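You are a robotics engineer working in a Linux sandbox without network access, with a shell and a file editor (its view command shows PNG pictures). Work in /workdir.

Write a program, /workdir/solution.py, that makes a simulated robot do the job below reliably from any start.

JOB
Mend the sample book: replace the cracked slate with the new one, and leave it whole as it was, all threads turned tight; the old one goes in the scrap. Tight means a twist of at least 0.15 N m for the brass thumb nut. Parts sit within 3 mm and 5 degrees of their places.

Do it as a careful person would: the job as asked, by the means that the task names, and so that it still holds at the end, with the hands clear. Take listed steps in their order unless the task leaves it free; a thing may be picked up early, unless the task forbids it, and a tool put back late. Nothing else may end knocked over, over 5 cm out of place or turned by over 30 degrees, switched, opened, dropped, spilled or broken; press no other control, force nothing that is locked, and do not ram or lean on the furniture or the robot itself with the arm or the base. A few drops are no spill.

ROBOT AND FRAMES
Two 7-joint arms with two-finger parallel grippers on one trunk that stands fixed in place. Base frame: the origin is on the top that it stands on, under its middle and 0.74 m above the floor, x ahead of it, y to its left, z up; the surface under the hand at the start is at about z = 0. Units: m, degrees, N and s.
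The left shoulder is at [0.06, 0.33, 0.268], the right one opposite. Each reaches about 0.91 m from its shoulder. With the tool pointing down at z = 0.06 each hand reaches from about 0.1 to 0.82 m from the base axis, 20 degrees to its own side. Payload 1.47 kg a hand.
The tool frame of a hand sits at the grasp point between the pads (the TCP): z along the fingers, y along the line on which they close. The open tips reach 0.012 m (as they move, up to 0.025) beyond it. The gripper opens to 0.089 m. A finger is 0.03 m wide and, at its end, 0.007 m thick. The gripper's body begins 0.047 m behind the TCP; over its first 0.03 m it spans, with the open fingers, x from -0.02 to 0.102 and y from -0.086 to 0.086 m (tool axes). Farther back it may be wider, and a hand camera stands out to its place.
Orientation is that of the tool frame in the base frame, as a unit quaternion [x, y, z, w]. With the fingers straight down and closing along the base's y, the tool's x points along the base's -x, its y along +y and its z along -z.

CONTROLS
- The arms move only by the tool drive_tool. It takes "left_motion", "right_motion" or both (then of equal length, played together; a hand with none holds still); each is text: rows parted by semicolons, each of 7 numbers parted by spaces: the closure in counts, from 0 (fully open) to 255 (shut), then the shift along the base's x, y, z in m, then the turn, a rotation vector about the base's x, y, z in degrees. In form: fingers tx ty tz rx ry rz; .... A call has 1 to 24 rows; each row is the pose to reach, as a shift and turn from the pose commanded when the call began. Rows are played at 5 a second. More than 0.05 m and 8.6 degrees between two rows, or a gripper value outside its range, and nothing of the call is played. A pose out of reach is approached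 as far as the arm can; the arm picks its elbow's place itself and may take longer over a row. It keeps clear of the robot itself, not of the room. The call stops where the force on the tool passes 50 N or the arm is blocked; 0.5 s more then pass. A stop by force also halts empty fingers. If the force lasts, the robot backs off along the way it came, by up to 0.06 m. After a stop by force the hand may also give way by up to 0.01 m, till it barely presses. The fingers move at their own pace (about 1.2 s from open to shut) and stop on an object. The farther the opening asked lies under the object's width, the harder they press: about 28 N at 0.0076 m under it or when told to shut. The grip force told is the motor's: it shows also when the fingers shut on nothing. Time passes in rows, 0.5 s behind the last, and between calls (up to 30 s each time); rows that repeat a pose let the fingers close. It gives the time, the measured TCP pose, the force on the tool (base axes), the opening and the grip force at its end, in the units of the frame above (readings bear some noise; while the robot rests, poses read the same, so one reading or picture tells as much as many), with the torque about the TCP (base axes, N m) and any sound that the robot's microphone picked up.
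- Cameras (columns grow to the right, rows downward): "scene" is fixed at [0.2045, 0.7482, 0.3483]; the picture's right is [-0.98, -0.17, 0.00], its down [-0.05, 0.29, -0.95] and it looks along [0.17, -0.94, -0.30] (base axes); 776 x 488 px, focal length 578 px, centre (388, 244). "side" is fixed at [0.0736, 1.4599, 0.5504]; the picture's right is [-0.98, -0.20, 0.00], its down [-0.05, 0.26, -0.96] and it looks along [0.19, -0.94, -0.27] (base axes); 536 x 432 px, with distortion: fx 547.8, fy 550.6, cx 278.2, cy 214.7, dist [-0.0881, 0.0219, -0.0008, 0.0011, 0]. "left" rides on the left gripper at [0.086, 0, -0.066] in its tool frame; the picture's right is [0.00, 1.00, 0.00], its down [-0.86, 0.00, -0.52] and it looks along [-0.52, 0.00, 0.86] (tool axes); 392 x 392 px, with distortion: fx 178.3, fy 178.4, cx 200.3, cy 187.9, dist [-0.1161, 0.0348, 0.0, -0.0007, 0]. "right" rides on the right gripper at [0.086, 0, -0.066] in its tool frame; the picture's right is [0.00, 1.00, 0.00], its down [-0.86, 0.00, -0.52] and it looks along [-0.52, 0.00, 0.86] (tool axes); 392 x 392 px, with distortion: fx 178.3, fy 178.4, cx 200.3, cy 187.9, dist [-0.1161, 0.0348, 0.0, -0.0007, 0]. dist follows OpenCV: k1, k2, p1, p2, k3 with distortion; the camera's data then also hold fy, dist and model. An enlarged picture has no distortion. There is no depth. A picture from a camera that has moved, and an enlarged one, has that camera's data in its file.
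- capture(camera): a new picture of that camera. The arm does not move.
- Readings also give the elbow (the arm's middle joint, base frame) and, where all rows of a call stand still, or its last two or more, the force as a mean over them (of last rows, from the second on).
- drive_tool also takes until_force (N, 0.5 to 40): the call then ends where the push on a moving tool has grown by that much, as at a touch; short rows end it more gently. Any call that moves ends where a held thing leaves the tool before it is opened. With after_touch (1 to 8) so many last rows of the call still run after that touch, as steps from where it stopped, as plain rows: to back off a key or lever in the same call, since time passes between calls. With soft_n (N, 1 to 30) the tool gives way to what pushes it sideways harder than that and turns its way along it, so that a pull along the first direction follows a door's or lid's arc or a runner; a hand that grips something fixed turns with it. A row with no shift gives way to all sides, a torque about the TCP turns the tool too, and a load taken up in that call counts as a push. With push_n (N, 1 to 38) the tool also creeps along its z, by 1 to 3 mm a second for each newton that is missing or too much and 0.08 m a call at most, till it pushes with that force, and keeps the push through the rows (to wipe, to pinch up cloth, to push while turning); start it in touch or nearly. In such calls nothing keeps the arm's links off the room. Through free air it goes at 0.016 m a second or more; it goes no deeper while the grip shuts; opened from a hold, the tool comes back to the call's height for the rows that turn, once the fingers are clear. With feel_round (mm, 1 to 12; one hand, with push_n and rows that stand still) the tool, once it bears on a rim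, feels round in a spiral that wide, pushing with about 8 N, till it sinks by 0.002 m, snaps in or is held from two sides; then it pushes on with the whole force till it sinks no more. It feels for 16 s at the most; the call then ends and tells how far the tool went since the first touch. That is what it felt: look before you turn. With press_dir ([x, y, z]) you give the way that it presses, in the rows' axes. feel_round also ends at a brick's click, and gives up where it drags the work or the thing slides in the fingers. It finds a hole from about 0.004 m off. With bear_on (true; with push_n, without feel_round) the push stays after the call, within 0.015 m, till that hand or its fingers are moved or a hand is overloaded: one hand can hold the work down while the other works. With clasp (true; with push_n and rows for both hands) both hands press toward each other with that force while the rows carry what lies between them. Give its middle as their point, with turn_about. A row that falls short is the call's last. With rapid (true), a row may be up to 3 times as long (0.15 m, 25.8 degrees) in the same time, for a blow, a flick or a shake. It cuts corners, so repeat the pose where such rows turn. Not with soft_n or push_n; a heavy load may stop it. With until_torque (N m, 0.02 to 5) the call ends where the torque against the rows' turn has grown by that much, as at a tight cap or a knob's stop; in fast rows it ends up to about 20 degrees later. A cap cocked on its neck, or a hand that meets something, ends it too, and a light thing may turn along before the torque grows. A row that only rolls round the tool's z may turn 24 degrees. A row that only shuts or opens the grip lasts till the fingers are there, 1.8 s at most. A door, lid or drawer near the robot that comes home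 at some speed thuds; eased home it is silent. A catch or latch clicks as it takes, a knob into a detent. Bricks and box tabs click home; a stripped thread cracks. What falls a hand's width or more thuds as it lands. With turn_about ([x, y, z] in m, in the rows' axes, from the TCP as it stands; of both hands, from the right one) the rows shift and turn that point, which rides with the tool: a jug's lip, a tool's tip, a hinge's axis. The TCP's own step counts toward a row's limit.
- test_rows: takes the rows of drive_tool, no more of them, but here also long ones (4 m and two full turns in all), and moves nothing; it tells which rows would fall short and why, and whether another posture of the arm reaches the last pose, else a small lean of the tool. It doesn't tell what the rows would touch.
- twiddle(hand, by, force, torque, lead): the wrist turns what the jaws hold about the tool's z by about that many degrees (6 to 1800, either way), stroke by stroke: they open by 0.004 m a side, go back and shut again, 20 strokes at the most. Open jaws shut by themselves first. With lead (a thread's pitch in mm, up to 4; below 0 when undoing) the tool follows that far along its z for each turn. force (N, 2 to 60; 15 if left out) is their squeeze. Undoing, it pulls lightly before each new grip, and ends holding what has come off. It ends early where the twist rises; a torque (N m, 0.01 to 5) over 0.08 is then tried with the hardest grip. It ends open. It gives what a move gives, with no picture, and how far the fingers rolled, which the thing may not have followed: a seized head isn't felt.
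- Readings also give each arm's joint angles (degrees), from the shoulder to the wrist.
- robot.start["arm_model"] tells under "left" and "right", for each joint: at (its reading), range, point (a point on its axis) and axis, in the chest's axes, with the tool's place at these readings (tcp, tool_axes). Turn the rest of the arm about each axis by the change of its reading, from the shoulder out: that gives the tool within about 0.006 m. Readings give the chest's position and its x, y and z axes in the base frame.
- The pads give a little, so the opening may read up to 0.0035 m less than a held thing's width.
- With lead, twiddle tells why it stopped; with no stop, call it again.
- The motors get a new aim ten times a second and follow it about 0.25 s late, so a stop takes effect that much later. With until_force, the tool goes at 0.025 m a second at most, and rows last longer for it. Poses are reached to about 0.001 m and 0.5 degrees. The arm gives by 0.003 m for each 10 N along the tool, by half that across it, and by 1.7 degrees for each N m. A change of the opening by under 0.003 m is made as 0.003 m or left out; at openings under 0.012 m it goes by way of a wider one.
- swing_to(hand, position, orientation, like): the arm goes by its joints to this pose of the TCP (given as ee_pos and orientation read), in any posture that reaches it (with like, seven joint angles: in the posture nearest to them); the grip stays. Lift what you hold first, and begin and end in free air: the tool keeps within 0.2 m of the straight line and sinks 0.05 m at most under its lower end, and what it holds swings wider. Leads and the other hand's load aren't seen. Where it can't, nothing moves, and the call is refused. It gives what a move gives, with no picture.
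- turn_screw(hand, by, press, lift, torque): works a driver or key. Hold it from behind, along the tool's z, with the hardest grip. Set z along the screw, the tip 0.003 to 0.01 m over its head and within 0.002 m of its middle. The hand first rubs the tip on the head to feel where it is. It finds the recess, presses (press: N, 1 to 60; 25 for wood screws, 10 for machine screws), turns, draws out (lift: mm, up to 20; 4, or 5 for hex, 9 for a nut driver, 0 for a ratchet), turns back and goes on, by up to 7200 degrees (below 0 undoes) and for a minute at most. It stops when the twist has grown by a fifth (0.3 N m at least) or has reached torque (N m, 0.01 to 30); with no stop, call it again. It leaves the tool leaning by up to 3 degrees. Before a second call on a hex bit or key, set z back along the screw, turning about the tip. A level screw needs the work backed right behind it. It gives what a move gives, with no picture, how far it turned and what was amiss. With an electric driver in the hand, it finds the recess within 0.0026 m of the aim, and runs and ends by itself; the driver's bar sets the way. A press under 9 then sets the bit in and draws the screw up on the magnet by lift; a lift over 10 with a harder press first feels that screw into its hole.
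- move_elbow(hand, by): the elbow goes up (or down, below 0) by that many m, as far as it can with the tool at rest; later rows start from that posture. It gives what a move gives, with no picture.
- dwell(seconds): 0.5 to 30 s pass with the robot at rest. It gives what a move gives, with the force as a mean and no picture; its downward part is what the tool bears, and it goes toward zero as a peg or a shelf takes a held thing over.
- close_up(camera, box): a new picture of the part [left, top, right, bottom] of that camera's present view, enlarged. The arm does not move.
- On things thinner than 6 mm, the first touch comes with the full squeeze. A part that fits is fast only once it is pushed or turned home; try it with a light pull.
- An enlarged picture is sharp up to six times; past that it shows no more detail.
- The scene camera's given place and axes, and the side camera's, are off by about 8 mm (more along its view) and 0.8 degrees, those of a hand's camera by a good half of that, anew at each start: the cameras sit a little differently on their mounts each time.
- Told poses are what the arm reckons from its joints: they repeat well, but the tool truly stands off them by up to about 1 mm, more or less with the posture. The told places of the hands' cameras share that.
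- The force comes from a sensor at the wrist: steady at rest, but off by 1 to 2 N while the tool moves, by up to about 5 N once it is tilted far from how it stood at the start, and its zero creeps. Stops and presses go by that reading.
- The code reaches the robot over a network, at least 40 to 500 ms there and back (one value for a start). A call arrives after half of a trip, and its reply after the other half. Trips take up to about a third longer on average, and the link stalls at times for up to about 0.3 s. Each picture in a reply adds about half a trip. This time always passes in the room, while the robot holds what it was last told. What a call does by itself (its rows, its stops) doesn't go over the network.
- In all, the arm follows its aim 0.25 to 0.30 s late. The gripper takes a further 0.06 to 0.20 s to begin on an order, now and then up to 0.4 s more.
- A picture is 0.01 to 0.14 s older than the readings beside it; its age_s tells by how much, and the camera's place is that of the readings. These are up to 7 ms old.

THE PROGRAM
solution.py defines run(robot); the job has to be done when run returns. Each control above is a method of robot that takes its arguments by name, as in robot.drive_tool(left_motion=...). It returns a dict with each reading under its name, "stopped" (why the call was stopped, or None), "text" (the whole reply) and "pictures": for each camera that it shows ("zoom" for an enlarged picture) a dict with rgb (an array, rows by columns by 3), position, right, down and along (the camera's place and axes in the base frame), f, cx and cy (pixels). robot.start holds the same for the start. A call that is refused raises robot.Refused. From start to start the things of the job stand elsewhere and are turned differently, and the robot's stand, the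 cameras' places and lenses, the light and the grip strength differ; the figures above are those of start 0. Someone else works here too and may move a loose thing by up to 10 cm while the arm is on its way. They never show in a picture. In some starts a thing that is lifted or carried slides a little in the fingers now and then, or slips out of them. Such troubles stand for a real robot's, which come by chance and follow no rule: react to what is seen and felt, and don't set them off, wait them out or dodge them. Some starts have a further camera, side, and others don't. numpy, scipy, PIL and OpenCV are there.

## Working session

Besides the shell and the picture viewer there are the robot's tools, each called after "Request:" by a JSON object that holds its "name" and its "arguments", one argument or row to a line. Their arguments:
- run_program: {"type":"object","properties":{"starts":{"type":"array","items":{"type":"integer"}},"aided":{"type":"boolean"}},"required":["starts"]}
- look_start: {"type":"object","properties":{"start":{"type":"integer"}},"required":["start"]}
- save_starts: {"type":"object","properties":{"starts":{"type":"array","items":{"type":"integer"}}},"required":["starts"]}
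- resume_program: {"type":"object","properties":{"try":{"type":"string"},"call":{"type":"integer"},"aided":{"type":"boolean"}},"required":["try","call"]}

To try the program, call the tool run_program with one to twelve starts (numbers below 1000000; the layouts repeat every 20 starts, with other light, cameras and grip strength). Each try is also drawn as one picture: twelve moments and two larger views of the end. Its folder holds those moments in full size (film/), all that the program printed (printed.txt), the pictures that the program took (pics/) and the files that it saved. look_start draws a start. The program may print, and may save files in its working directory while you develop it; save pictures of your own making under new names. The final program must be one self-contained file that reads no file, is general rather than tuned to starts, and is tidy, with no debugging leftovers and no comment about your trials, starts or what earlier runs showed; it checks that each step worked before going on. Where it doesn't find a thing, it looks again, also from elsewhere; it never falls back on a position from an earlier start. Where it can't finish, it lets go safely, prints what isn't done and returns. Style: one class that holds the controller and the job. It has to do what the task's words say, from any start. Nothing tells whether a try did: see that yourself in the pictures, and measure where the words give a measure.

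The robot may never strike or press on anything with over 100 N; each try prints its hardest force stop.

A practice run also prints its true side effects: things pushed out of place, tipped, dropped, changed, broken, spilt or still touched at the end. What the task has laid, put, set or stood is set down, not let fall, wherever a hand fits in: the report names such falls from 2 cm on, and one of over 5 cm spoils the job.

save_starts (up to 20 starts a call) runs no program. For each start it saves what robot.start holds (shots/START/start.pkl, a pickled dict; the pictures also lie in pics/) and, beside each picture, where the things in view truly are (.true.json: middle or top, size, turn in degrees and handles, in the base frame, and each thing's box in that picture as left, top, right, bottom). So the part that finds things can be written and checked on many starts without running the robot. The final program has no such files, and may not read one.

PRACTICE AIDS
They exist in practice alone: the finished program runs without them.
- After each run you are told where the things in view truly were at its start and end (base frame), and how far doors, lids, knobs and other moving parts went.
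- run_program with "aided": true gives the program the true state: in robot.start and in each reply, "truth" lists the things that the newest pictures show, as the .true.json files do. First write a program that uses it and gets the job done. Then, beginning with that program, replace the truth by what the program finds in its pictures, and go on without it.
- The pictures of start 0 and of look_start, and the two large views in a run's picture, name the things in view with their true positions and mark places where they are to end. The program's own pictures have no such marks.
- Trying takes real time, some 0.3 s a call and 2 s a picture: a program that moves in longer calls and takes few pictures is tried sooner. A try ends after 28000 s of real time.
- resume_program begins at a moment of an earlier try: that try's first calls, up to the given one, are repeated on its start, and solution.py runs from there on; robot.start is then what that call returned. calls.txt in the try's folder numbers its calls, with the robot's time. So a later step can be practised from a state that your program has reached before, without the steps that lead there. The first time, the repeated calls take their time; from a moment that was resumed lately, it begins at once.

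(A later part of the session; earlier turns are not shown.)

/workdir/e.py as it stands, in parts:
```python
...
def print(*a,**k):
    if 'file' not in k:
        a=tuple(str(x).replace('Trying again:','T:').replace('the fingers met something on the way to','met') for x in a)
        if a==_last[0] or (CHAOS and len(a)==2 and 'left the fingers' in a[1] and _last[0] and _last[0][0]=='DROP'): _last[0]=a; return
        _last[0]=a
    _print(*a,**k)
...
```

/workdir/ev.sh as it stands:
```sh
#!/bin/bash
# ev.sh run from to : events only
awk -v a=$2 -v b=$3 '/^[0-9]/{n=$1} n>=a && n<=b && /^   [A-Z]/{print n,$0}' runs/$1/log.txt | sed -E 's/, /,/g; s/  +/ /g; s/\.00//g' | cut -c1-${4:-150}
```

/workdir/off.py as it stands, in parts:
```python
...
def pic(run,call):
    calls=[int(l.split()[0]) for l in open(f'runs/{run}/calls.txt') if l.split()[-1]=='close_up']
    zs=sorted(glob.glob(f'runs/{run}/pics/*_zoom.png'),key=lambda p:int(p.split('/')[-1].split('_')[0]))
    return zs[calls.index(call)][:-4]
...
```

```bash
cd /workdir && cat > t10.py <<'E'
import cv2,numpy as np,glob,sys
rows=[]
for d in sorted(glob.glob('shots/*'),key=lambda p:int(p.split('/')[1])):
    s=int(d.split('/')[1]); o=[]
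    for c in('right','left','scene'):
        im=cv2.imread(f'{d}/pics/000_{c}.png')[...,::-1]
        a=im[60:200,100:300] if c!='scene' else im[300:420,200:600]
        o.append('%s %s sat%.2f'%(c[0],np.percentile(a.reshape(-1,3),70,axis=0).astype(int),(a.max(2)>250).mean()))
    print(s,s%20,*o)
E
python3 t10.py
python3 - <<'E'
import cv2,numpy as np,glob
ims=[]
for r in sorted(glob.glob('/workdir/runs/*')):
    p=sorted(glob.glob(r+'/pics/005_right.png'))
    if p:
        im=cv2.imread(p[0])[...,::-1]; a=im[100:230,60:330].reshape(-1,3)
        ims.append((int(r.split('start')[1]),tuple(np.median(a,axis=0).astype(int))))
print(sorted(set(ims),key=lambda x:-x[1][1]))
E
```

```text
0 0 r [155 146 118] sat0.00 l [139 128 105] sat0.00 s [146 140 115] sat0.00
1 1 r [142 127 104] sat0.00 l [160 138 114] sat0.00 s [146 134 109] sat0.00
2 2 r [141 135 113] sat0.00 l [175 168 156] sat0.00 s [133 118  95] sat0.00
3 3 r [145 127  94] sat0.00 l [141 119  88] sat0.00 s [145 135 107] sat0.00
4 4 r [148 134 106] sat0.00 l [145 125 101] sat0.00 s [130 111  90] sat0.00
5 5 r [165 156 122] sat0.00 l [153 142 112] sat0.00 s [148 143 112] sat0.00
6 6 r [155 156 131] sat0.00 l [152 137 108] sat0.00 s [171 160 130] sat0.00
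7 7 r [137 120  93] sat0.00 l [125 110  87] sat0.00 s [125 115  90] sat0.00
8 8 r [149 131  99] sat0.00 l [134 113  86] sat0.00 s [155 134 103] sat0.00
9 9 r [169 149 112] sat0.00 l [135 125 112] sat0.00 s [165 142 107] sat0.00
10 10 r [150 132  99] sat0.00 l [149 132  99] sat0.00 s [142 131  99] sat0.00
11 11 r [154 136 109] sat0.00 l [123 109  87] sat0.00 s [135 122 101] sat0.00
12 12 r [145 132 102] sat0.00 l [143 127  97] sat0.00 s [120 113  90] sat0.00
13 13 r [169 152 113] sat0.00 l [158 151 132] sat0.00 s [151 133 100] sat0.00
14 14 r [148 134 105] sat0.00 l [160 145 114] sat0.00 s [160 146 119] sat0.00
15 15 r [137 125 100] sat0.00 l [144 127 101] sat0.00 s [139 126 101] sat0.00
16 16 r [136 119  90] sat0.00 l [139 119  89] sat0.00 s [129 102  75] sat0.00
17 17 r [147 138 115] sat0.00 l [167 131  99] sat0.00 s [130 119  95] sat0.00
18 18 r [124 113  89] sat0.00 l [129 112  88] sat0.00 s [136 122 103] sat0.00
19 19 r [147 128  97] sat0.00 l [142 127  97] sat0.00 s [162 142 110] sat0.00
1009 9 r [255 255 254] sat0.95 l [152 139 107] sat0.00 s [161 139 109] sat0.00
2000 0 r [156 140 107] sat0.00 l [175 151 114] sat0.00 s [146 131 100] sat0.00
2001 1 r [157 140 113] sat0.00 l [129 108  83] sat0.00 s [163 135 104] sat0.00
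2002 2 r [117 102  80] sat0.00 l [139 124  99] sat0.00 s [128 114  92] sat0.00
2003 3 r [131 120 100] sat0.00 l [128 114  92] sat0.00 s [142 139 120] sat0.00
2004 4 r [131 122  97] sat0.00 l [142 124  95] sat0.00 s [131 111  84] sat0.00
2005 5 r [152 144 117] sat0.00 l [152 141 113] sat0.00 s [139 129 107] sat0.00
2006 6 r [151 132 102] sat0.00 l [136 118  91] sat0.00 s [82 72 56] sat0.00
2007 7 r [152 140 105] sat0.00 l [129 114  83] sat0.00 s [161 147 108] sat0.00
2008 8 r [133 120  94] sat0.00 l [125 119  93] sat0.00 s [123 121  96] sat0.00
2009 9 r [149 138 109] sat0.00 l [151 140 109] sat0.00 s [134 130 114] sat0.00
2010 10 r [155 138 108] sat0.00 l [152 130  99] sat0.00 s [164 149 117] sat0.00
2011 11 r [160 150 124] sat0.00 l [138 121  97] sat0.00 s [163 155 126] sat0.00
2012 12 r [148 137 113] sat0.00 l [125 115  92] sat0.00 s [147 138 113] sat0.00
2013 13 r [230 216 179] sat0.01 l [175 167 149] sat0.00 s [155 142 115] sat0.00
2014 14 r [144 134 101] sat0.00 l [155 142 114] sat0.00 s [154 143 112] sat0.00
2015 15 r [152 134 103] sat0.00 l [152 135 103] sat0.00 s [150 140 110] sat0.00
2016 16 r [147 123  93] sat0.00 l [137 143 122] sat0.00 s [158 140 108] sat0.00
2017 17 r [131 119  93] sat0.00 l [152 135 108] sat0.00 s [143 128 104] sat0.00
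2018 18 r [146 131 101] sat0.00 l [151 134 107] sat0.00 s [127 109  85] sat0.00
[(1009, (np.int64(255), np.int64(255), np.int64(254))), (27, (np.int64(191), np.int64(176), np.int64(137))), (48, (np.int64(184), np.int64(166), np.int64(129))), (28, (np.int64(165), np.int64(159), np.int64(131))), (9, (np.int64(174), np.int64(153), np.int64(115))), (9, (np.int64(175), np.int64(153), np.int64(115))), (21, (np.int64(161), np.int64(149), np.int64(117))), (35, (np.int64(155), np.int64(148), np.int64(121))), (6, (np.int64(147), np.int64(146), np.int64(121))), (52, (np.int64(160), np.int64(146), np.int64(115))), (34, (np.int64(164), np.int64(144), np.int64(112))), (0, (np.int64(152), np.int64(142), np.int64(114))), (22, (np.int64(157), np.int64(142), np.int64(113))), (38, (np.int64(154), np.int64(141), np.int64(106))), (17, (np.int64(150), np.int64(140), np.int64(117))), (1003, (np.int64(158), np.int64(139), np.int64(110))), (8, (np.int64(160), np.int64(138), np.int64(106))), (10, (np.int64(155), np.int64(137), np.int64(102))), (49, (np.int64(155), np.int64(137), np.int64(107))), (36, (np.int64(149), np.int64(137), np.int64(111))), (44, (np.int64(153), np.int64(136), np.int64(111))), (1005, (np.int64(163), np.int64(135), np.int64(98))), (42, (np.int64(155), np.int64(133), np.int64(98))), (43, (np.int64(150), np.int64(133), np.int64(100))), (41, (np.int64(139), np.int64(132), np.int64(106))), (11, (np.int64(151), np.int64(132), np.int64(105))), (14, (np.int64(147), np.int64(132), np.int64(104))), (12, (np.int64(144), np.int64(131), np.int64(100))), (20, (np.int64(156), np.int64(130), np.int64(99))), (19, (np.int64(151), np.int64(129), np.int64(99))), (51, (np.int64(137), np.int64(128), np.int64(102))), (26, (np.int64(137), np.int64(128), np.int64(106))), (13, (np.int64(143), np.int64(126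), np.int64(95))), (4, (np.int64(142), np.int64(126), np.int64(101))), (5, (np.int64(136), np.int64(126), np.int64(99))), (1, (np.int64(141), np.int64(126), np.int64(103))), (2, (np.int64(133), np.int64(126), np.int64(105))), (16, (np.int64(145), np.int64(125), np.int64(96))), (7, (np.int64(139), np.int64(123), np.int64(95))), (33, (np.int64(133), np.int64(123), np.int64(100))), (15, (np.int64(136), np.int64(123), np.int64(98))), (46, (np.int64(129), np.int64(122), np.int64(99))), (3, (np.int64(140), np.int64(121), np.int64(91))), (32, (np.int64(135), np.int64(120), np.int64(93))), (37, (np.int64(128), np.int64(120), np.int64(94))), (30, (np.int64(134), np.int64(120), np.int64(96))), (23, (np.int64(135), np.int64(119), np.int64(91))), (29, (np.int64(133), np.int64(119), np.int64(93))), (39, (np.int64(137), np.int64(118), np.int64(86))), (47, (np.int64(128), np.int64(115), np.int64(89))), (31, (np.int64(131), np.int64(114), np.int64(88))), (40, (np.int64(125), np.int64(113), np.int64(86))), (18, (np.int64(125), np.int64(113), np.int64(89))), (58, (np.int64(127), np.int64(112), np.int64(89))), (24, (np.int64(127), np.int64(109), np.int64(87))), (50, (np.int64(116), np.int64(109), np.int64(85)))]
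```

Request:
{"name": "save_starts", "arguments": {
  "starts": [2020,2021,2022,2023,2024,2025,2026,2027,2028,2029,2030,2031,2032,2033,2034,2035,2036,2037,2038,2039]
}}

```text
shots/2020: start.pkl, pics/000_scene.true.json, pics/000_right.true.json, pics/000_left.true.json, pics/000_side.true.json
shots/2021: start.pkl, pics/000_scene.true.json, pics/000_right.true.json, pics/000_left.true.json, pics/000_side.true.json
shots/2022: start.pkl, pics/000_scene.true.json, pics/000_right.true.json, pics/000_left.true.json, pics/000_side.true.json
shots/2023: start.pkl, pics/000_scene.true.json, pics/000_right.true.json, pics/000_left.true.json, pics/000_side.true.json
shots/2024: start.pkl, pics/000_scene.true.json, pics/000_right.true.json, pics/000_left.true.json, pics/000_side.true.json
shots/2025: start.pkl, pics/000_scene.true.json, pics/000_right.true.json, pics/000_left.true.json, pics/000_side.true.json
shots/2026: start.pkl, pics/000_scene.true.json, pics/000_right.true.json, pics/000_left.true.json, pics/000_side.true.json
shots/2027: start.pkl, pics/000_scene.true.json, pics/000_right.true.json, pics/000_left.true.json, pics/000_side.true.json
shots/2028: start.pkl, pics/000_scene.true.json, pics/000_right.true.json, pics/000_left.true.json, pics/000_side.true.json
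shots/2029: start.pkl, pics/000_scene.true.json, pics/000_right.true.json, pics/000_left.true.json, pics/000_side.true.json
shots/2030: start.pkl, pics/000_scene.true.json, pics/000_right.true.json, pics/000_left.true.json, pics/000_side.true.json
shots/2031: start.pkl, pics/000_scene.true.json, pics/000_right.true.json, pics/000_left.true.json, pics/000_side.true.json
shots/2032: start.pkl, pics/000_scene.true.json, pics/000_right.true.json, pics/000_left.true.json, pics/000_side.true.json
shots/2033: start.pkl, pics/000_scene.true.json, pics/000_right.true.json, pics/000_left.true.json, pics/000_side.true.json
shots/2034: start.pkl, pics/000_scene.true.json, pics/000_right.true.json, pics/000_left.true.json, pics/000_side.true.json
shots/2035: start.pkl, pics/000_scene.true.json, pics/000_right.true.json, pics/000_left.true.json, pics/000_side.true.json
shots/2036: start.pkl, pics/000_scene.true.json, pics/000_right.true.json, pics/000_left.true.json, pics/000_side.true.json
shots/2037: start.pkl, pics/000_scene.true.json, pics/000_right.true.json, pics/000_left.true.json, pics/000_side.true.json
shots/2038: start.pkl, pics/000_scene.true.json, pics/000_right.true.json, pics/000_left.true.json, pics/000_side.true.json
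shots/2039: start.pkl, pics/000_scene.true.json, pics/000_right.true.json, pics/000_left.true.json, pics/000_side.true.json
```

Request:
{"name": "save_starts", "arguments": {
  "starts": [2040,2041,2042,2043,2044,2045,2046,2047,2048,2049,2050,2051,2052,2053,2054,2055,2056,2057,2058,2059]
}}

```text
shots/2040: start.pkl, pics/000_scene.true.json, pics/000_right.true.json, pics/000_left.true.json, pics/000_side.true.json
shots/2041: start.pkl, pics/000_scene.true.json, pics/000_right.true.json, pics/000_left.true.json, pics/000_side.true.json
shots/2042: start.pkl, pics/000_scene.true.json, pics/000_right.true.json, pics/000_left.true.json, pics/000_side.true.json
shots/2043: start.pkl, pics/000_scene.true.json, pics/000_right.true.json, pics/000_left.true.json, pics/000_side.true.json
shots/2044: start.pkl, pics/000_scene.true.json, pics/000_right.true.json, pics/000_left.true.json, pics/000_side.true.json
shots/2045: start.pkl, pics/000_scene.true.json, pics/000_right.true.json, pics/000_left.true.json, pics/000_side.true.json
shots/2046: start.pkl, pics/000_scene.true.json, pics/000_right.true.json, pics/000_left.true.json, pics/000_side.true.json
shots/2047: start.pkl, pics/000_scene.true.json, pics/000_right.true.json, pics/000_left.true.json, pics/000_side.true.json
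shots/2048: start.pkl, pics/000_scene.true.json, pics/000_right.true.json, pics/000_left.true.json, pics/000_side.true.json
shots/2049: start.pkl, pics/000_scene.true.json, pics/000_right.true.json, pics/000_left.true.json, pics/000_side.true.json
shots/2050: start.pkl, pics/000_scene.true.json, pics/000_right.true.json, pics/000_left.true.json, pics/000_side.true.json
shots/2051: start.pkl, pics/000_scene.true.json, pics/000_right.true.json, pics/000_left.true.json, pics/000_side.true.json
shots/2052: start.pkl, pics/000_scene.true.json, pics/000_right.true.json, pics/000_left.true.json, pics/000_side.true.json
shots/2053: start.pkl, pics/000_scene.true.json, pics/000_right.true.json, pics/000_left.true.json, pics/000_side.true.json
shots/2054: start.pkl, pics/000_scene.true.json, pics/000_right.true.json, pics/000_left.true.json, pics/000_side.true.json
shots/2055: start.pkl, pics/000_scene.true.json, pics/000_right.true.json, pics/000_left.true.json, pics/000_side.true.json
shots/2056: start.pkl, pics/000_scene.true.json, pics/000_right.true.json, pics/000_left.true.json, pics/000_side.true.json
shots/2057: start.pkl, pics/000_scene.true.json, pics/000_right.true.json, pics/000_left.true.json, pics/000_side.true.json
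shots/2058: start.pkl, pics/000_scene.true.json, pics/000_right.true.json, pics/000_left.true.json, pics/000_side.true.json
shots/2059: start.pkl, pics/000_scene.true.json, pics/000_right.true.json, pics/000_left.true.json, pics/000_side.true.json
```

Request:
{"name": "save_starts", "arguments": {
  "starts": [2060,2061,2062,2063,2064,2065,2066,2067,2068,2069,2070,2071,2072,2073,2074,2075,2076,2077,2078,2079]
}}

```text
shots/2060: start.pkl, pics/000_scene.true.json, pics/000_right.true.json, pics/000_left.true.json, pics/000_side.true.json
shots/2061: start.pkl, pics/000_scene.true.json, pics/000_right.true.json, pics/000_left.true.json, pics/000_side.true.json
shots/2062: start.pkl, pics/000_scene.true.json, pics/000_right.true.json, pics/000_left.true.json, pics/000_side.true.json
shots/2063: start.pkl, pics/000_scene.true.json, pics/000_right.true.json, pics/000_left.true.json, pics/000_side.true.json
shots/2064: start.pkl, pics/000_scene.true.json, pics/000_right.true.json, pics/000_left.true.json, pics/000_side.true.json
shots/2065: start.pkl, pics/000_scene.true.json, pics/000_right.true.json, pics/000_left.true.json, pics/000_side.true.json
shots/2066: start.pkl, pics/000_scene.true.json, pics/000_right.true.json, pics/000_left.true.json, pics/000_side.true.json
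shots/2067: start.pkl, pics/000_scene.true.json, pics/000_right.true.json, pics/000_left.true.json, pics/000_side.true.json
shots/2068: start.pkl, pics/000_scene.true.json, pics/000_right.true.json, pics/000_left.true.json, pics/000_side.true.json
shots/2069: start.pkl, pics/000_scene.true.json, pics/000_right.true.json, pics/000_left.true.json, pics/000_side.true.json
shots/2070: start.pkl, pics/000_scene.true.json, pics/000_right.true.json, pics/000_left.true.json, pics/000_side.true.json
shots/2071: start.pkl, pics/000_scene.true.json, pics/000_right.true.json, pics/000_left.true.json, pics/000_side.true.json
shots/2072: start.pkl, pics/000_scene.true.json, pics/000_right.true.json, pics/000_left.true.json, pics/000_side.true.json
shots/2073: start.pkl, pics/000_scene.true.json, pics/000_right.true.json, pics/000_left.true.json, pics/000_side.true.json
shots/2074: start.pkl, pics/000_scene.true.json, pics/000_right.true.json, pics/000_left.true.json, pics/000_side.true.json
shots/2075: start.pkl, pics/000_scene.true.json, pics/000_right.true.json, pics/000_left.true.json, pics/000_side.true.json
shots/2076: start.pkl, pics/000_scene.true.json, pics/000_right.true.json, pics/000_left.true.json, pics/000_side.true.json
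shots/2077: start.pkl, pics/000_scene.true.json, pics/000_right.true.json, pics/000_left.true.json, pics/000_side.true.json
shots/2078: start.pkl, pics/000_scene.true.json, pics/000_right.true.json, pics/000_left.true.json, pics/000_side.true.json
shots/2079: start.pkl, pics/000_scene.true.json, pics/000_right.true.json, pics/000_left.true.json, pics/000_side.true.json
```

```bash
cd /workdir; cat > t10.py <<'E'
import cv2,numpy as np,glob,sys
R=[]
for d in sorted(glob.glob('shots/*'),key=lambda p:int(p.split('/')[1])):
    s=int(d.split('/')[1])
    for c in('right','left'):
        im=cv2.imread(f'{d}/pics/000_{c}.png')[...,::-1].astype(np.float32)
        body=im[345:385,130:260]; m=np.median(body.reshape(-1,3),axis=0)
        g=im[...,1]; noise=np.std((g-cv2.GaussianBlur(g,(0,0),2))[345:385,130:260])
        gx=cv2.Sobel(cv2.GaussianBlur(g,(0,0),.5),cv2.CV_32F,0,1)/8
        e=abs(gx[312:335,150:240]); sharp=np.median(e.max(0)/(e.sum(0)+1e-6))
        R.append((s,c,m[1],np.log(m[0]/m[1]),np.log(m[2]/m[1]),noise,sharp))
A=np.array([r[2:] for r in R]); np.set_printoptions(precision=2,suppress=True)
print(len(R)); print(np.percentile(A,[0,2,10,50,90,98,100],axis=0))
for k,n in enumerate(('g','r/g','b/g','noise','sharp')):
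    o=np.argsort(A[:,k]); print(n,[(R[i][0],R[i][1][0],round(float(A[i,k]),2)) for i in (*o[:6],*o[-6:])])
E
python3 t10.py; cat shots/1009/pics/000_right.json
```

```text
200
[[109.    -0.11  -0.2    0.63   0.11]
 [113.98  -0.02  -0.18   0.69   0.11]
 [125.     0.    -0.14   0.79   0.12]
 [145.     0.04  -0.09   2.04   0.21]
 [166.1    0.08  -0.02   4.85   0.3 ]
 [180.12   0.12   0.     7.96   0.35]
 [255.     0.22   0.02  13.65   0.47]]
g [(2002, 'r', 109.0), (2065, 'r', 109.0), (2053, 'r', 112.0), (2038, 'l', 113.0), (2008, 'r', 114.0), (2053, 'l', 116.0), (2055, 'l', 177.0), (2000, 'l', 180.0), (2021, 'r', 186.0), (2036, 'r', 187.0), (2016, 'l', 189.0), (1009, 'r', 255.0)]
r/g [(2016, 'l', -0.11), (2029, 'r', -0.08), (6, 'r', -0.05), (2020, 'l', -0.03), (2052, 'r', -0.02), (0, 'l', -0.02), (2074, 'l', 0.12), (2016, 'r', 0.12), (2073, 'r', 0.13), (2070, 'l', 0.13), (17, 'l', 0.14), (2063, 'l', 0.22)]
b/g [(2065, 'r', -0.2), (2062, 'l', -0.19), (2063, 'l', -0.19), (2037, 'l', -0.18), (2073, 'r', -0.18), (2032, 'r', -0.17), (1009, 'r', 0.0), (2029, 'r', 0.0), (2060, 'l', 0.01), (17, 'r', 0.01), (2060, 'r', 0.01), (2016, 'l', 0.02)]
noise [(2013, 'l', 0.63), (17, 'l', 0.65), (2014, 'l', 0.68), (2030, 'l', 0.68), (2054, 'r', 0.69), (17, 'r', 0.69), (0, 'r', 7.2), (2079, 'r', 7.96), (2040, 'l', 8.35), (2043, 'l', 9.34), (15, 'l', 13.09), (0, 'l', 13.65)]
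sharp [(2001, 'r', 0.11), (2071, 'r', 0.11), (3, 'r', 0.11), (2076, 'l', 0.11), (2026, 'l', 0.11), (2012, 'r', 0.11), (1, 'l', 0.35), (2020, 'r', 0.35), (10, 'l', 0.38), (2048, 'l', 0.38), (4, 'r', 0.39), (2068, 'r', 0.47)]
{"position": [0.3032, -0.2503, 0.362], "right": [0.0004, 1.0, -0.0014], "down": [0.8553, 0.0003, 0.5181], "along": [0.5181, -0.0015, -0.8553], "f": 178.3, "cx": 200.3, "cy": 187.9, "fy": 178.4, "dist": [-0.1161, 0.0348, 0.0, -0.0007, 0], "model": "radial", "age_s": 0.047}
```

```bash
cd /workdir && cat > t11.py <<'E'
import cv2,numpy as np,glob,sys
ds=sorted([int(p.split('/')[1]) for p in glob.glob('shots/*')]); ds=[d for d in ds if d>1000]
ims=[]
for s in ds[:80]:
    im=cv2.resize(cv2.imread(f'shots/{s}/pics/000_right.png'),(140,140),interpolation=cv2.INTER_AREA)
    cv2.putText(im,str(s),(2,134),0,.45,(0,0,255),1); ims.append(im)
while len(ims)%10: ims.append(ims[0]*0)
cv2.imwrite('v/a.png',np.vstack([np.hstack(ims[i:i+10]) for i in range(0,len(ims),10)]))
R=[]
for s in sorted([int(p.split('/')[1]) for p in glob.glob('shots/*')]):
  for c in('right','left','scene','side'):
    im=cv2.imread(f'shots/{s}/pics/000_{c}.png')
    if im is None: continue
    g=cv2.GaussianBlur(im[...,1],(0,0),1.5)
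    R.append((s,c,*np.percentile(g,[1,50,90]).astype(int).tolist()))
for c in('right','left','scene','side'):
    r=[x for x in R if x[1]==c]; print(c,len(r))
    r.sort(key=lambda x:x[4]); print(' p90',[(x[0],x[4]) for x in r[:4]+r[-6:]])
    r.sort(key=lambda x:x[2]); print(' p1',[(x[0],x[2]) for x in r[:3]+r[-6:]])
E
python3 t11.py
```

```text
right 100
 p90 [(2002, 111), (2022, 117), (2065, 119), (2052, 123), (5, 182), (2079, 182), (2036, 188), (2021, 189), (2013, 219), (1009, 255)]
 p1 [(2038, 9), (2065, 10), (2017, 11), (6, 23), (2045, 23), (5, 23), (2011, 24), (2013, 25), (1009, 55)]
left 100
 p90 [(2001, 125), (2038, 126), (7, 129), (2074, 129), (2036, 182), (2000, 186), (2034, 186), (2048, 186), (2016, 188), (2079, 198)]
 p1 [(2039, 9), (2008, 9), (2043, 10), (2057, 22), (2055, 22), (2000, 22), (2069, 23), (2048, 23), (2016, 25)]
scene 100
 p90 [(2006, 97), (2051, 127), (12, 129), (2071, 134), (2037, 225), (19, 226), (2058, 226), (2076, 226), (2041, 227), (2056, 254)]
 p1 [(2006, 10), (2071, 16), (2051, 18), (5, 32), (2037, 32), (2076, 32), (2050, 35), (2056, 36), (2014, 37)]
side 100
 p90 [(2072, 116), (2047, 126), (2038, 130), (2008, 131), (9, 223), (2069, 223), (2009, 228), (2014, 237), (2021, 244), (2062, 255)]
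 p1 [(2038, 13), (2018, 13), (2030, 13), (2069, 44), (2035, 45), (2001, 45), (2009, 48), (2021, 49), (2062, 49)]
```

View /workdir/v/a.png

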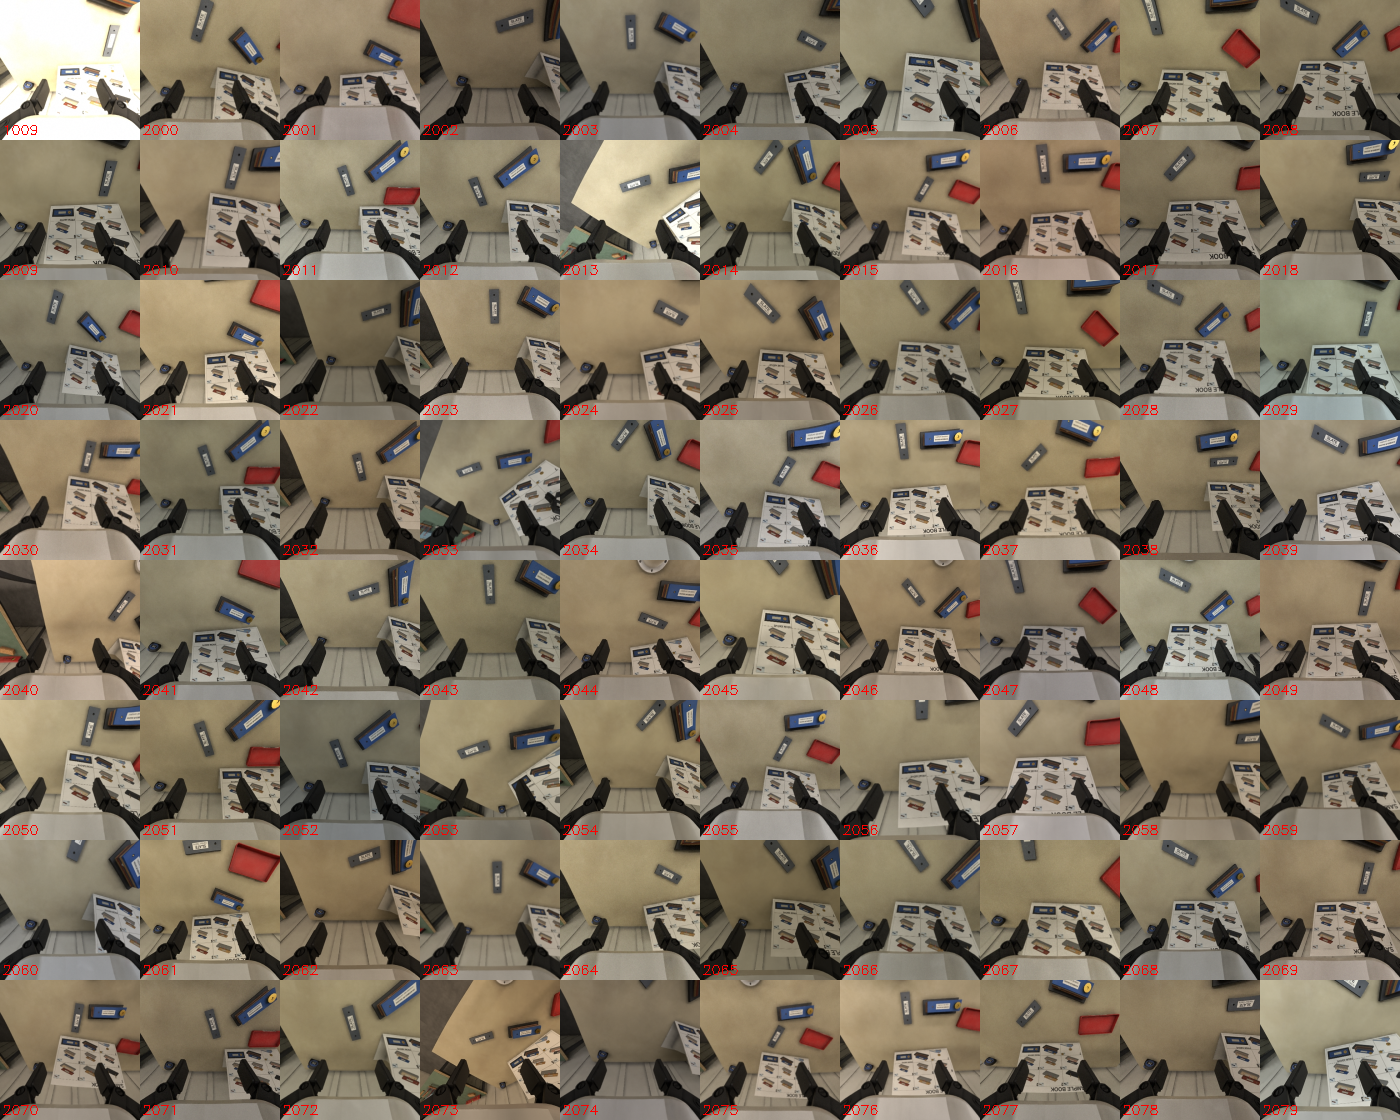

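```bash
cd /workdir && for r in runs/*; do if ! grep -q DROP $r/printed.txt 2>/dev/null; then grep -l "thumb nut left the fingers" $r/printed.txt 2>/dev/null; fi; done; for r in 037_start48 037_start50 037_start46 037_start51 037_start52 037_start43; do echo $r; ./ev.sh $r 0 1300 130 | grep -E "(NOTE|DROP|SILHOUETTE) thumb" | awk '{k=$NF $2; if(k!=p||$2=="DROP")print; p=k}' | head -12; done
```

```text
runs/018_start14/printed.txt
runs/022_start4/printed.txt
runs/024_start13/printed.txt
037_start48
21 NOTE thumb nut (299.7 -120.3 79.7 y-44.53 t-0,0) moved 0.8 truth [0.301,-0.119,0.073] -45.0 0
113 DROP thumb nut lift [-6. 18.]
117 NOTE thumb nut (295.4 -101.4 74.4 y0 t0,0) moved 2.5 truth [0.295,-0.102,0.073] -160.0 0
140 SILHOUETTE thumb nut None None truth [0.131,0.07,07] 25.0 0
145 NOTE thumb nut (130.0 68.5 14.0 y-0 t-0,0) moved 192.1 truth [0.131,0.07,07] 25.0 0
719 DROP thumb nut post [-5. -1.]
734 SILHOUETTE thumb nut (290.1 -124.3 78.6 y71.83 t43.22,-26.19) 62 truth [0.292,-0.124,0.079] 55.0 51
734 NOTE thumb nut (284.3 -126.3 81.9 y71.83 t43.22,-26.19) moved 13.2 truth [0.292,-0.124,0.079] 55.0 51
756 SILHOUETTE thumb nut (290.5 -124.0 78.5 y20.76 t51.30,-0.92) 64 truth [0.292,-0.124,0.079] 55.0 52
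756 NOTE thumb nut (284.5 -126.0 81.6 y20.76 t51.30,-0.92) moved 0.2 truth [0.292,-0.124,0.079] 55.0 52
780 SILHOUETTE thumb nut None None truth [0.401,04,0.014] 140.0 90
790 NOTE thumb nut (395.7 -2.4 14.9 y-12.12 t55.87,11.28) moved 1.3 truth [0.401,04,0.014] 140.0 90
037_start50
21 NOTE thumb nut (270.2 -172.4 79.6 y-87.96 t-0,0) moved 0.4 truth [0.271,-0.171,0.073] -88.0 0
104 DROP thumb nut lift [16. 13.]
112 NOTE thumb nut (284.0 -162.2 77.2 y-0 t-0,0) moved 3.7 truth [0.285,-0.161,0.073] 10.0 0
136 SILHOUETTE thumb nut None None truth [0.305,-0.158,0.03] -88.0 90
294 NOTE thumb nut (298.1 -158.8 28.5 y-82.84 t-1.11,57.14) moved 31.1 truth [0.305,-0.158,0.03] -88.0 90
316 SILHOUETTE thumb nut (326.2 -157.4 14.7 y-85.31 t27.06,50.34) 86 truth [0.326,-0.157,0.014] -89.0 90
316 NOTE thumb nut (319.2 -157.7 15.2 y-85.31 t27.06,50.34) moved 23.9 truth [0.326,-0.157,0.014] -89.0 90
328 NOTE thumb nut (358.2 -155.9 14.0 y-85.31 t-0,0) moved 6.3 truth [0.358,-0.156,07] -156.0 180
785 DROP thumb nut post [ 18. -15.]
793 NOTE thumb nut (286.9 -190.2 73.9 y0 t0,0) moved 2.7 truth [0.288,-0.189,0.073] -97.0 180
814 SILHOUETTE thumb nut None None truth [0.304,-0.183,0.03] -88.0 90
037_start46
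21 NOTE thumb nut (270.1 -209.1 80.1 y-38.36 t-0,0) moved 0.3 truth [0.27,-0.208,0.073] -38.0 0
105 DROP thumb nut lift [2. 7.]
113 NOTE thumb nut (367.7 -130.1 14.0 y-0 t-0,0) moved 119.5 truth [0.368,-0.13,07] 165.0 0
865 DROP thumb nut post [12. 16.]
873 NOTE thumb nut (281.4 -193.6 81.3 y0 t0,0) moved 0.8 truth [0.281,-0.193,0.073] -115.0 0
886 DROP thumb nut post [ 2. -13.]
901 SILHOUETTE thumb nut (272.4 -225.3 76.7 y-135.34 t-41.07,3.57) 46 truth [0.273,-0.224,0.076] -47.0 24
901 NOTE thumb nut (268.4 -228.4 81.6 y-135.34 t-41.07,3.57) moved 6.2 truth [0.273,-0.224,0.076] -47.0 24
920 NOTE thumb nut (282.2 -224.9 80.8 y-0 t-0,0) moved 57.7 truth [0.282,-0.224,0.073] -44.0 0
942 SILHOUETTE thumb nut None None truth [0.317,-0.207,0.03] -39.0 89
037_start51
21 NOTE thumb nut (227.4 -37.7 80.5 y-49.28 t-0,0) moved 0.4 truth [0.227,-0.038,0.073] -49.0 0
102 DROP thumb nut lift [-29. -4.]
110 NOTE thumb nut (198.4 -42.1 80.2 y-0 t-0,0) moved 0.6 truth [0.198,-0.042,0.073] 35.0 0
761 DROP thumb nut post [-18. -17.]
773 SILHOUETTE thumb nut (97.0 -200.9 15.0 y88.58 t32.05,-29.88) 50 truth [0.109,-0.19,0.014] -43.0 90
773 NOTE thumb nut (92.6 -203.8 19.5 y88.58 t32.05,-29.88) moved 188.2 truth [0.109,-0.19,0.014] -43.0 90
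782 SILHOUETTE thumb nut None None truth [0.109,-0.19,0.014] -43.0 90
037_start52
21 NOTE thumb nut (262.5 -100.8 80.2 y-51.02 t-0,0) moved 0.2 truth [0.263,-0.1,0.073] -51.0 0
104 DROP thumb nut lift [16. 13.]
112 NOTE thumb nut (279.3 -88.2 81.6 y-0 t-0,0) moved 0.1 truth [0.279,-0.088,0.073] 56.0 0
731 DROP thumb nut post [-15. 2.]
742 NOTE thumb nut (250.3 -98.6 85.7 y0 t0,0) moved 2.5 truth [0.248,-0.096,0.075] -174.0 21
761 SILHOUETTE thumb nut None None truth [0.251,-0.097,0.08] -134.0 90
793 NOTE thumb nut (235.3 -110.4 28.2 y0 t0,0) moved 19.0 truth [0.251,-0.097,0.08] -134.0 90
812 SILHOUETTE thumb nut None None truth [0.251,-0.097,0.08] -133.0 90
037_start43
21 NOTE thumb nut (306.0 -214.1 80.1 y-110.70 t-0,0) moved 0.2 truth [0.306,-0.214,0.073] -111.0 0
102 DROP thumb nut lift [-29. -4.]
114 SILHOUETTE thumb nut None None truth [0.07,-0.123,07] -86.0 0
119 NOTE thumb nut (69.3 -123.5 14.0 y-0 t-0,0) moved 229.1 truth [0.07,-0.123,07] -86.0 0
644 DROP thumb nut post [-3. 11.]
652 NOTE thumb nut (314.9 -82.8 14.0 y0 t0,0) moved 120.8 truth [0.315,-0.083,07] -108.0 0
667 DROP thumb nut post [ 3. -8.]
678 NOTE thumb nut (315.8 -346.8 26.8 y-0 t-0,0) moved 123.4 truth [0.313,-0.349,0.011] -139.0 35
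688 NOTE thumb nut (345.2 -358.0 14.0 y-0 t-0,0) moved 14.1 truth [0.345,-0.358,07] -139.0 0
```

```bash
cd /workdir && for r in 018_start14 022_start4 024_start13; do echo $r; grep -n -B3 -A14 "left the tool" runs/$r/log.txt | grep -E "thumb nut|left the tool" | cut -c1-200 | head -6; done; cat > t12.py <<'E'
from off import *
ims=[]
for run,c in(('037_start48',807),('037_start48',865),('037_start48',828),('037_start46',113),('037_start48',21),('037_start46',873)):
    im=cv2.imread(pic(run,c)+'.png'); cv2.putText(im,f'{run} {c}',(4,14),0,.5,(0,0,255),1); ims.append(cv2.resize(im,(400,400)))
cv2.imwrite('v/a.png',np.vstack([np.hstack(ims[:3]),np.hstack(ims[3:])]))
E
python3 t12.py
```

```text
018_start14
110:109 203s travel<lay_down r (288.2 -112.4 139.1 y119.33 t-0.06,-0.10) F [-0.3, 0.2, 0.2] M [-0.02, -0.05, 0.02] w0.0 q [51, -23, -7, 155, -4, 48, -73] {'stopped': 'stopped in row 1 (right hand): th
111:   TEXT time_s: 203.0 | left_ee_pos: [0.2571, 0.3647, 0.5202] | left_orientation: [0.996, 0.086, 0.001, 0.0] | left_wrist_force: [0.3, 0.2, 0.1] | left_moment: [-0.02, 0.05, -0.01] | left_grip_wid
112-   TROUBLE the thumb nut left the fingers
116-   fit 11 thumb nut None guess (288.2 -112.4 14.0 y119.33 t0.00,0.00) truth [0.292, -0.105, 0.08] -44.0 40
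117-   fit 12 thumb nut None guess (273.2 -124.4 14.0 y0.00 t0.00,0.00) truth [0.292, -0.105, 0.08] -44.0 40
118-   fit 13 thumb nut None guess (288.2 -112.4 14.0 y119.33 t0.00,0.00) truth [0.292, -0.105, 0.08] -44.0 40
022_start4
114-   SPOT thumb nut (180.0 10.0 14.0 y120.00 t0.00,0.00)
115:104 203s travel<carry_over (180.2 10.4 116.7 y120.25 t-0.23,0.53) F [0.0, -0.2, 0.1] M [0.04, 0.01, 0.0] w0.0 q [74, -11, -3, 149, -2, 42, -48] {'stopped': 'stopped in row 7 (right hand): the held
121-   fit 9 thumb nut None guess (180.3 10.4 14.0 y120.25 t0.00,0.00) truth [0.181, -0.008, 0.007] -38.0 0
122-   fit 10 thumb nut (180.2 -8.4 14.0 y-0.00 t-0.00,0.00) guess (180.3 -7.6 14.0 y0.00 t0.00,0.00) truth [0.181, -0.008, 0.007] -38.0 0
123-   NOTE thumb nut (180.2 -8.4 14.0 y-0.00 t-0.00,0.00) moved 18.8
279:202 398s rise<lift (345.5 -287.2 113.9 y70.05 t0.32,-0.06) F [0.0, -0.2, -0.3] M [0.02, 0.01, -0.02] w25.5 q [-99, -18, 97, 134, -155, -46, 90] {'stopped': 'stopped in row 3 (right hand): the held
024_start13
112-   SPOT thumb nut (200.0 -130.0 14.0 y100.00 t0.00,0.00)
113:102 203s travel<carry_over (214.0 -129.9 116.6 y100.14 t-0.23,0.79) F [-0.2, 0.1, 0.0] M [-0.01, -0.03, 0.0] w0.0 q [43, -37, 12, 168, 8, 48, -54] {'stopped': 'stopped in row 6 (right hand): the h
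119-   fit 9 thumb nut None guess (214.1 -129.9 14.0 y100.14 t0.00,0.00) truth [0.236, -0.122, 0.007] -69.0 0
120-   fit 10 thumb nut (236.1 -121.6 13.6 y-0.00 t0.00,0.00) guess (236.6 -120.9 14.0 y0.00 t0.00,0.00) truth [0.236, -0.122, 0.007] -69.0 0
121-   NOTE thumb nut (236.1 -121.6 14.0 y-0.00 t-0.00,0.00) moved 23.5
124-   fit 11 thumb nut (236.0 -121.4 13.9 y-0.00 t0.00,-0.00) guess (236.1 -121.6 14.0 y-0.00 t-0.00,0.00) truth [0.236, -0.122, 0.007] -69.0 0Traceback (most recent call last):
  File "/workdir/t12.py", line 4, in <module>
    im=cv2.imread(pic(run,c)+'.png'); cv2.putText(im,f'{run} {c}',(4,14),0,.5,(0,0,255),1); ims.append(cv2.resize(im,(400,400)))
                  ~~~^^^^^^^
  File "/workdir/off.py", line 38, in pic
    return zs[calls.index(call)][:-4]
              ~~~~~~~~~~~^^^^^^
ValueError: 807 is not in list
```

View /workdir/v/a.png

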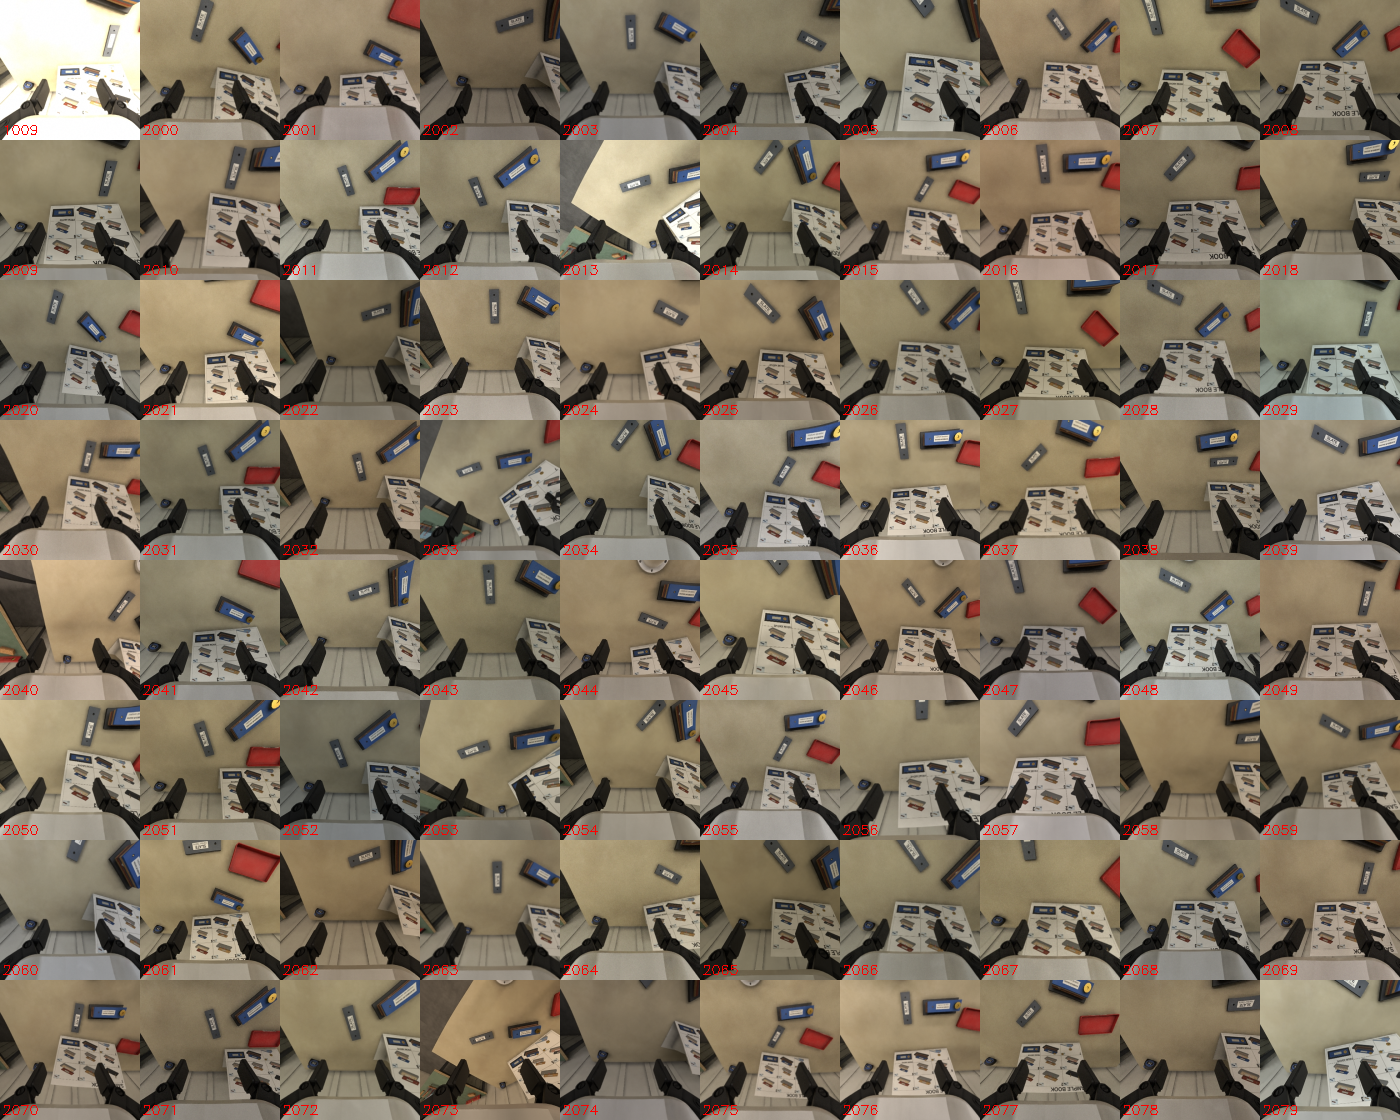

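```bash
cd /workdir && wc -l runs/037_start48/calls.txt; sed -n '805,808p' runs/037_start48/calls.txt; tail -2 runs/037_start48/calls.txt; ls runs/037_start48/pics | grep zoom.png | wc -l; grep -c close_up runs/037_start48/calls.txt; ls runs/037_start48 | grep -c fit; du -sh runs; df -h /workdir | tail -1
```

```text
1239 runs/037_start48/calls.txt
805 1478.6 s drive_tool
806 1478.8 s close_up
807 1480.3 s drive_tool
808 1482.0 s drive_tool
1238 2342.0 s drive_tool
1239 2343.1 s drive_tool
159
159
199
4.5G	runs
/dev/vda        252G  6.3G   75G   8% /
```

```bash
cd /workdir && python3 - <<'E'
s=open('off.py').read()
s=s.replace("    return zs[calls.index(call)][:-4]","""    mine=[int(l.split()[0]) for l in open(f'runs/{run}/log.txt') if l[0].isdigit() and l.split()[1]=='PIC' and not any(k in l.split()[2].split('<')[0] for k in ('search','survey'))] 
    if call not in calls or calls[-5:]!=mine[-5:]:
        call=min(calls,key=lambda c:abs(c-call+.3))
    return zs[calls.index(call)][:-4]""")
open('off.py','w').write(s)
E
python3 t12.py
```

```text
(no output)
```

View /workdir/v/a.png

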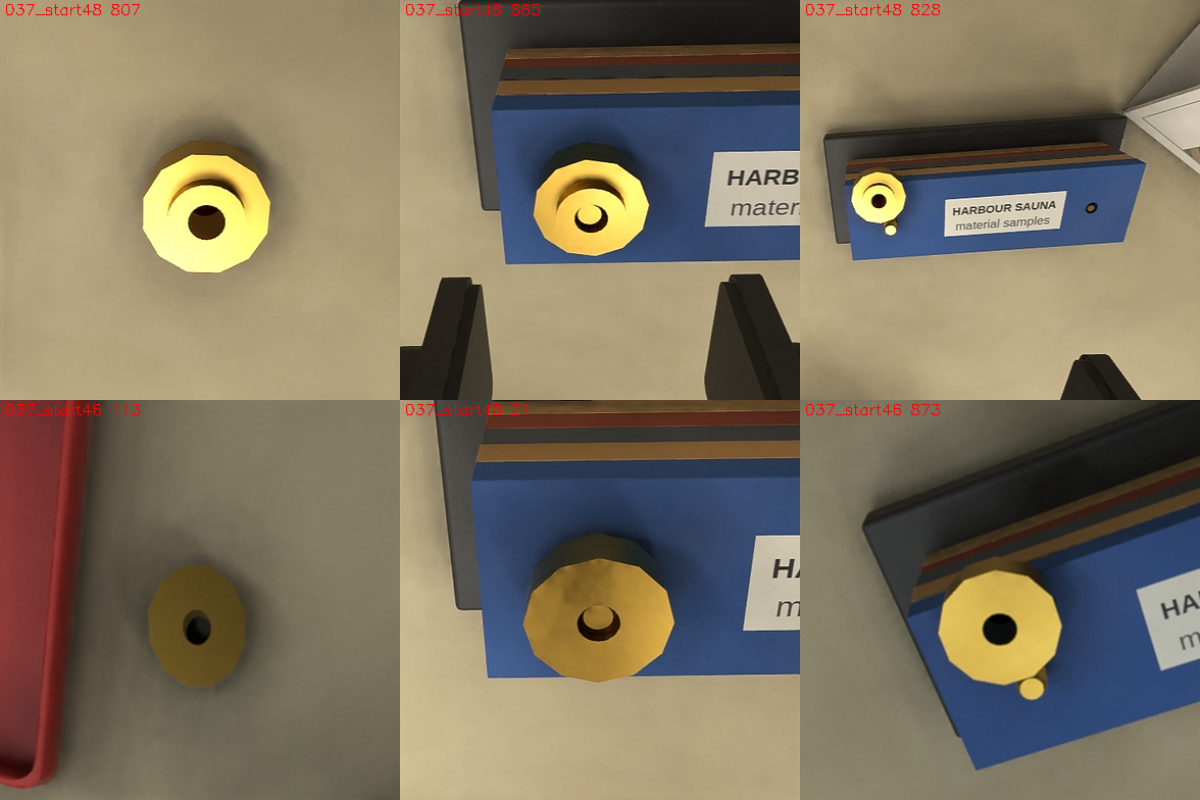

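```bash
cd /workdir && python3 - <<'E'
import cv2,numpy as np
L=[('037_start50',136),('037_start46',942),('037_start52',761),('037_start51',782),('037_start48',780),('037_start48',734)]
ims=[]
for r,n in L:
    im=cv2.imread(f'runs/{r}/sil{n}.jpg'); im=cv2.resize(im,(780,260)); cv2.putText(im,f'{r} {n}',(4,14),0,.5,(0,0,255),1); ims.append(im)
cv2.imwrite('v/a.png',np.vstack([np.hstack(ims[i:i+2]) for i in (0,2,4)]))
E
```

```text
(no output)
```

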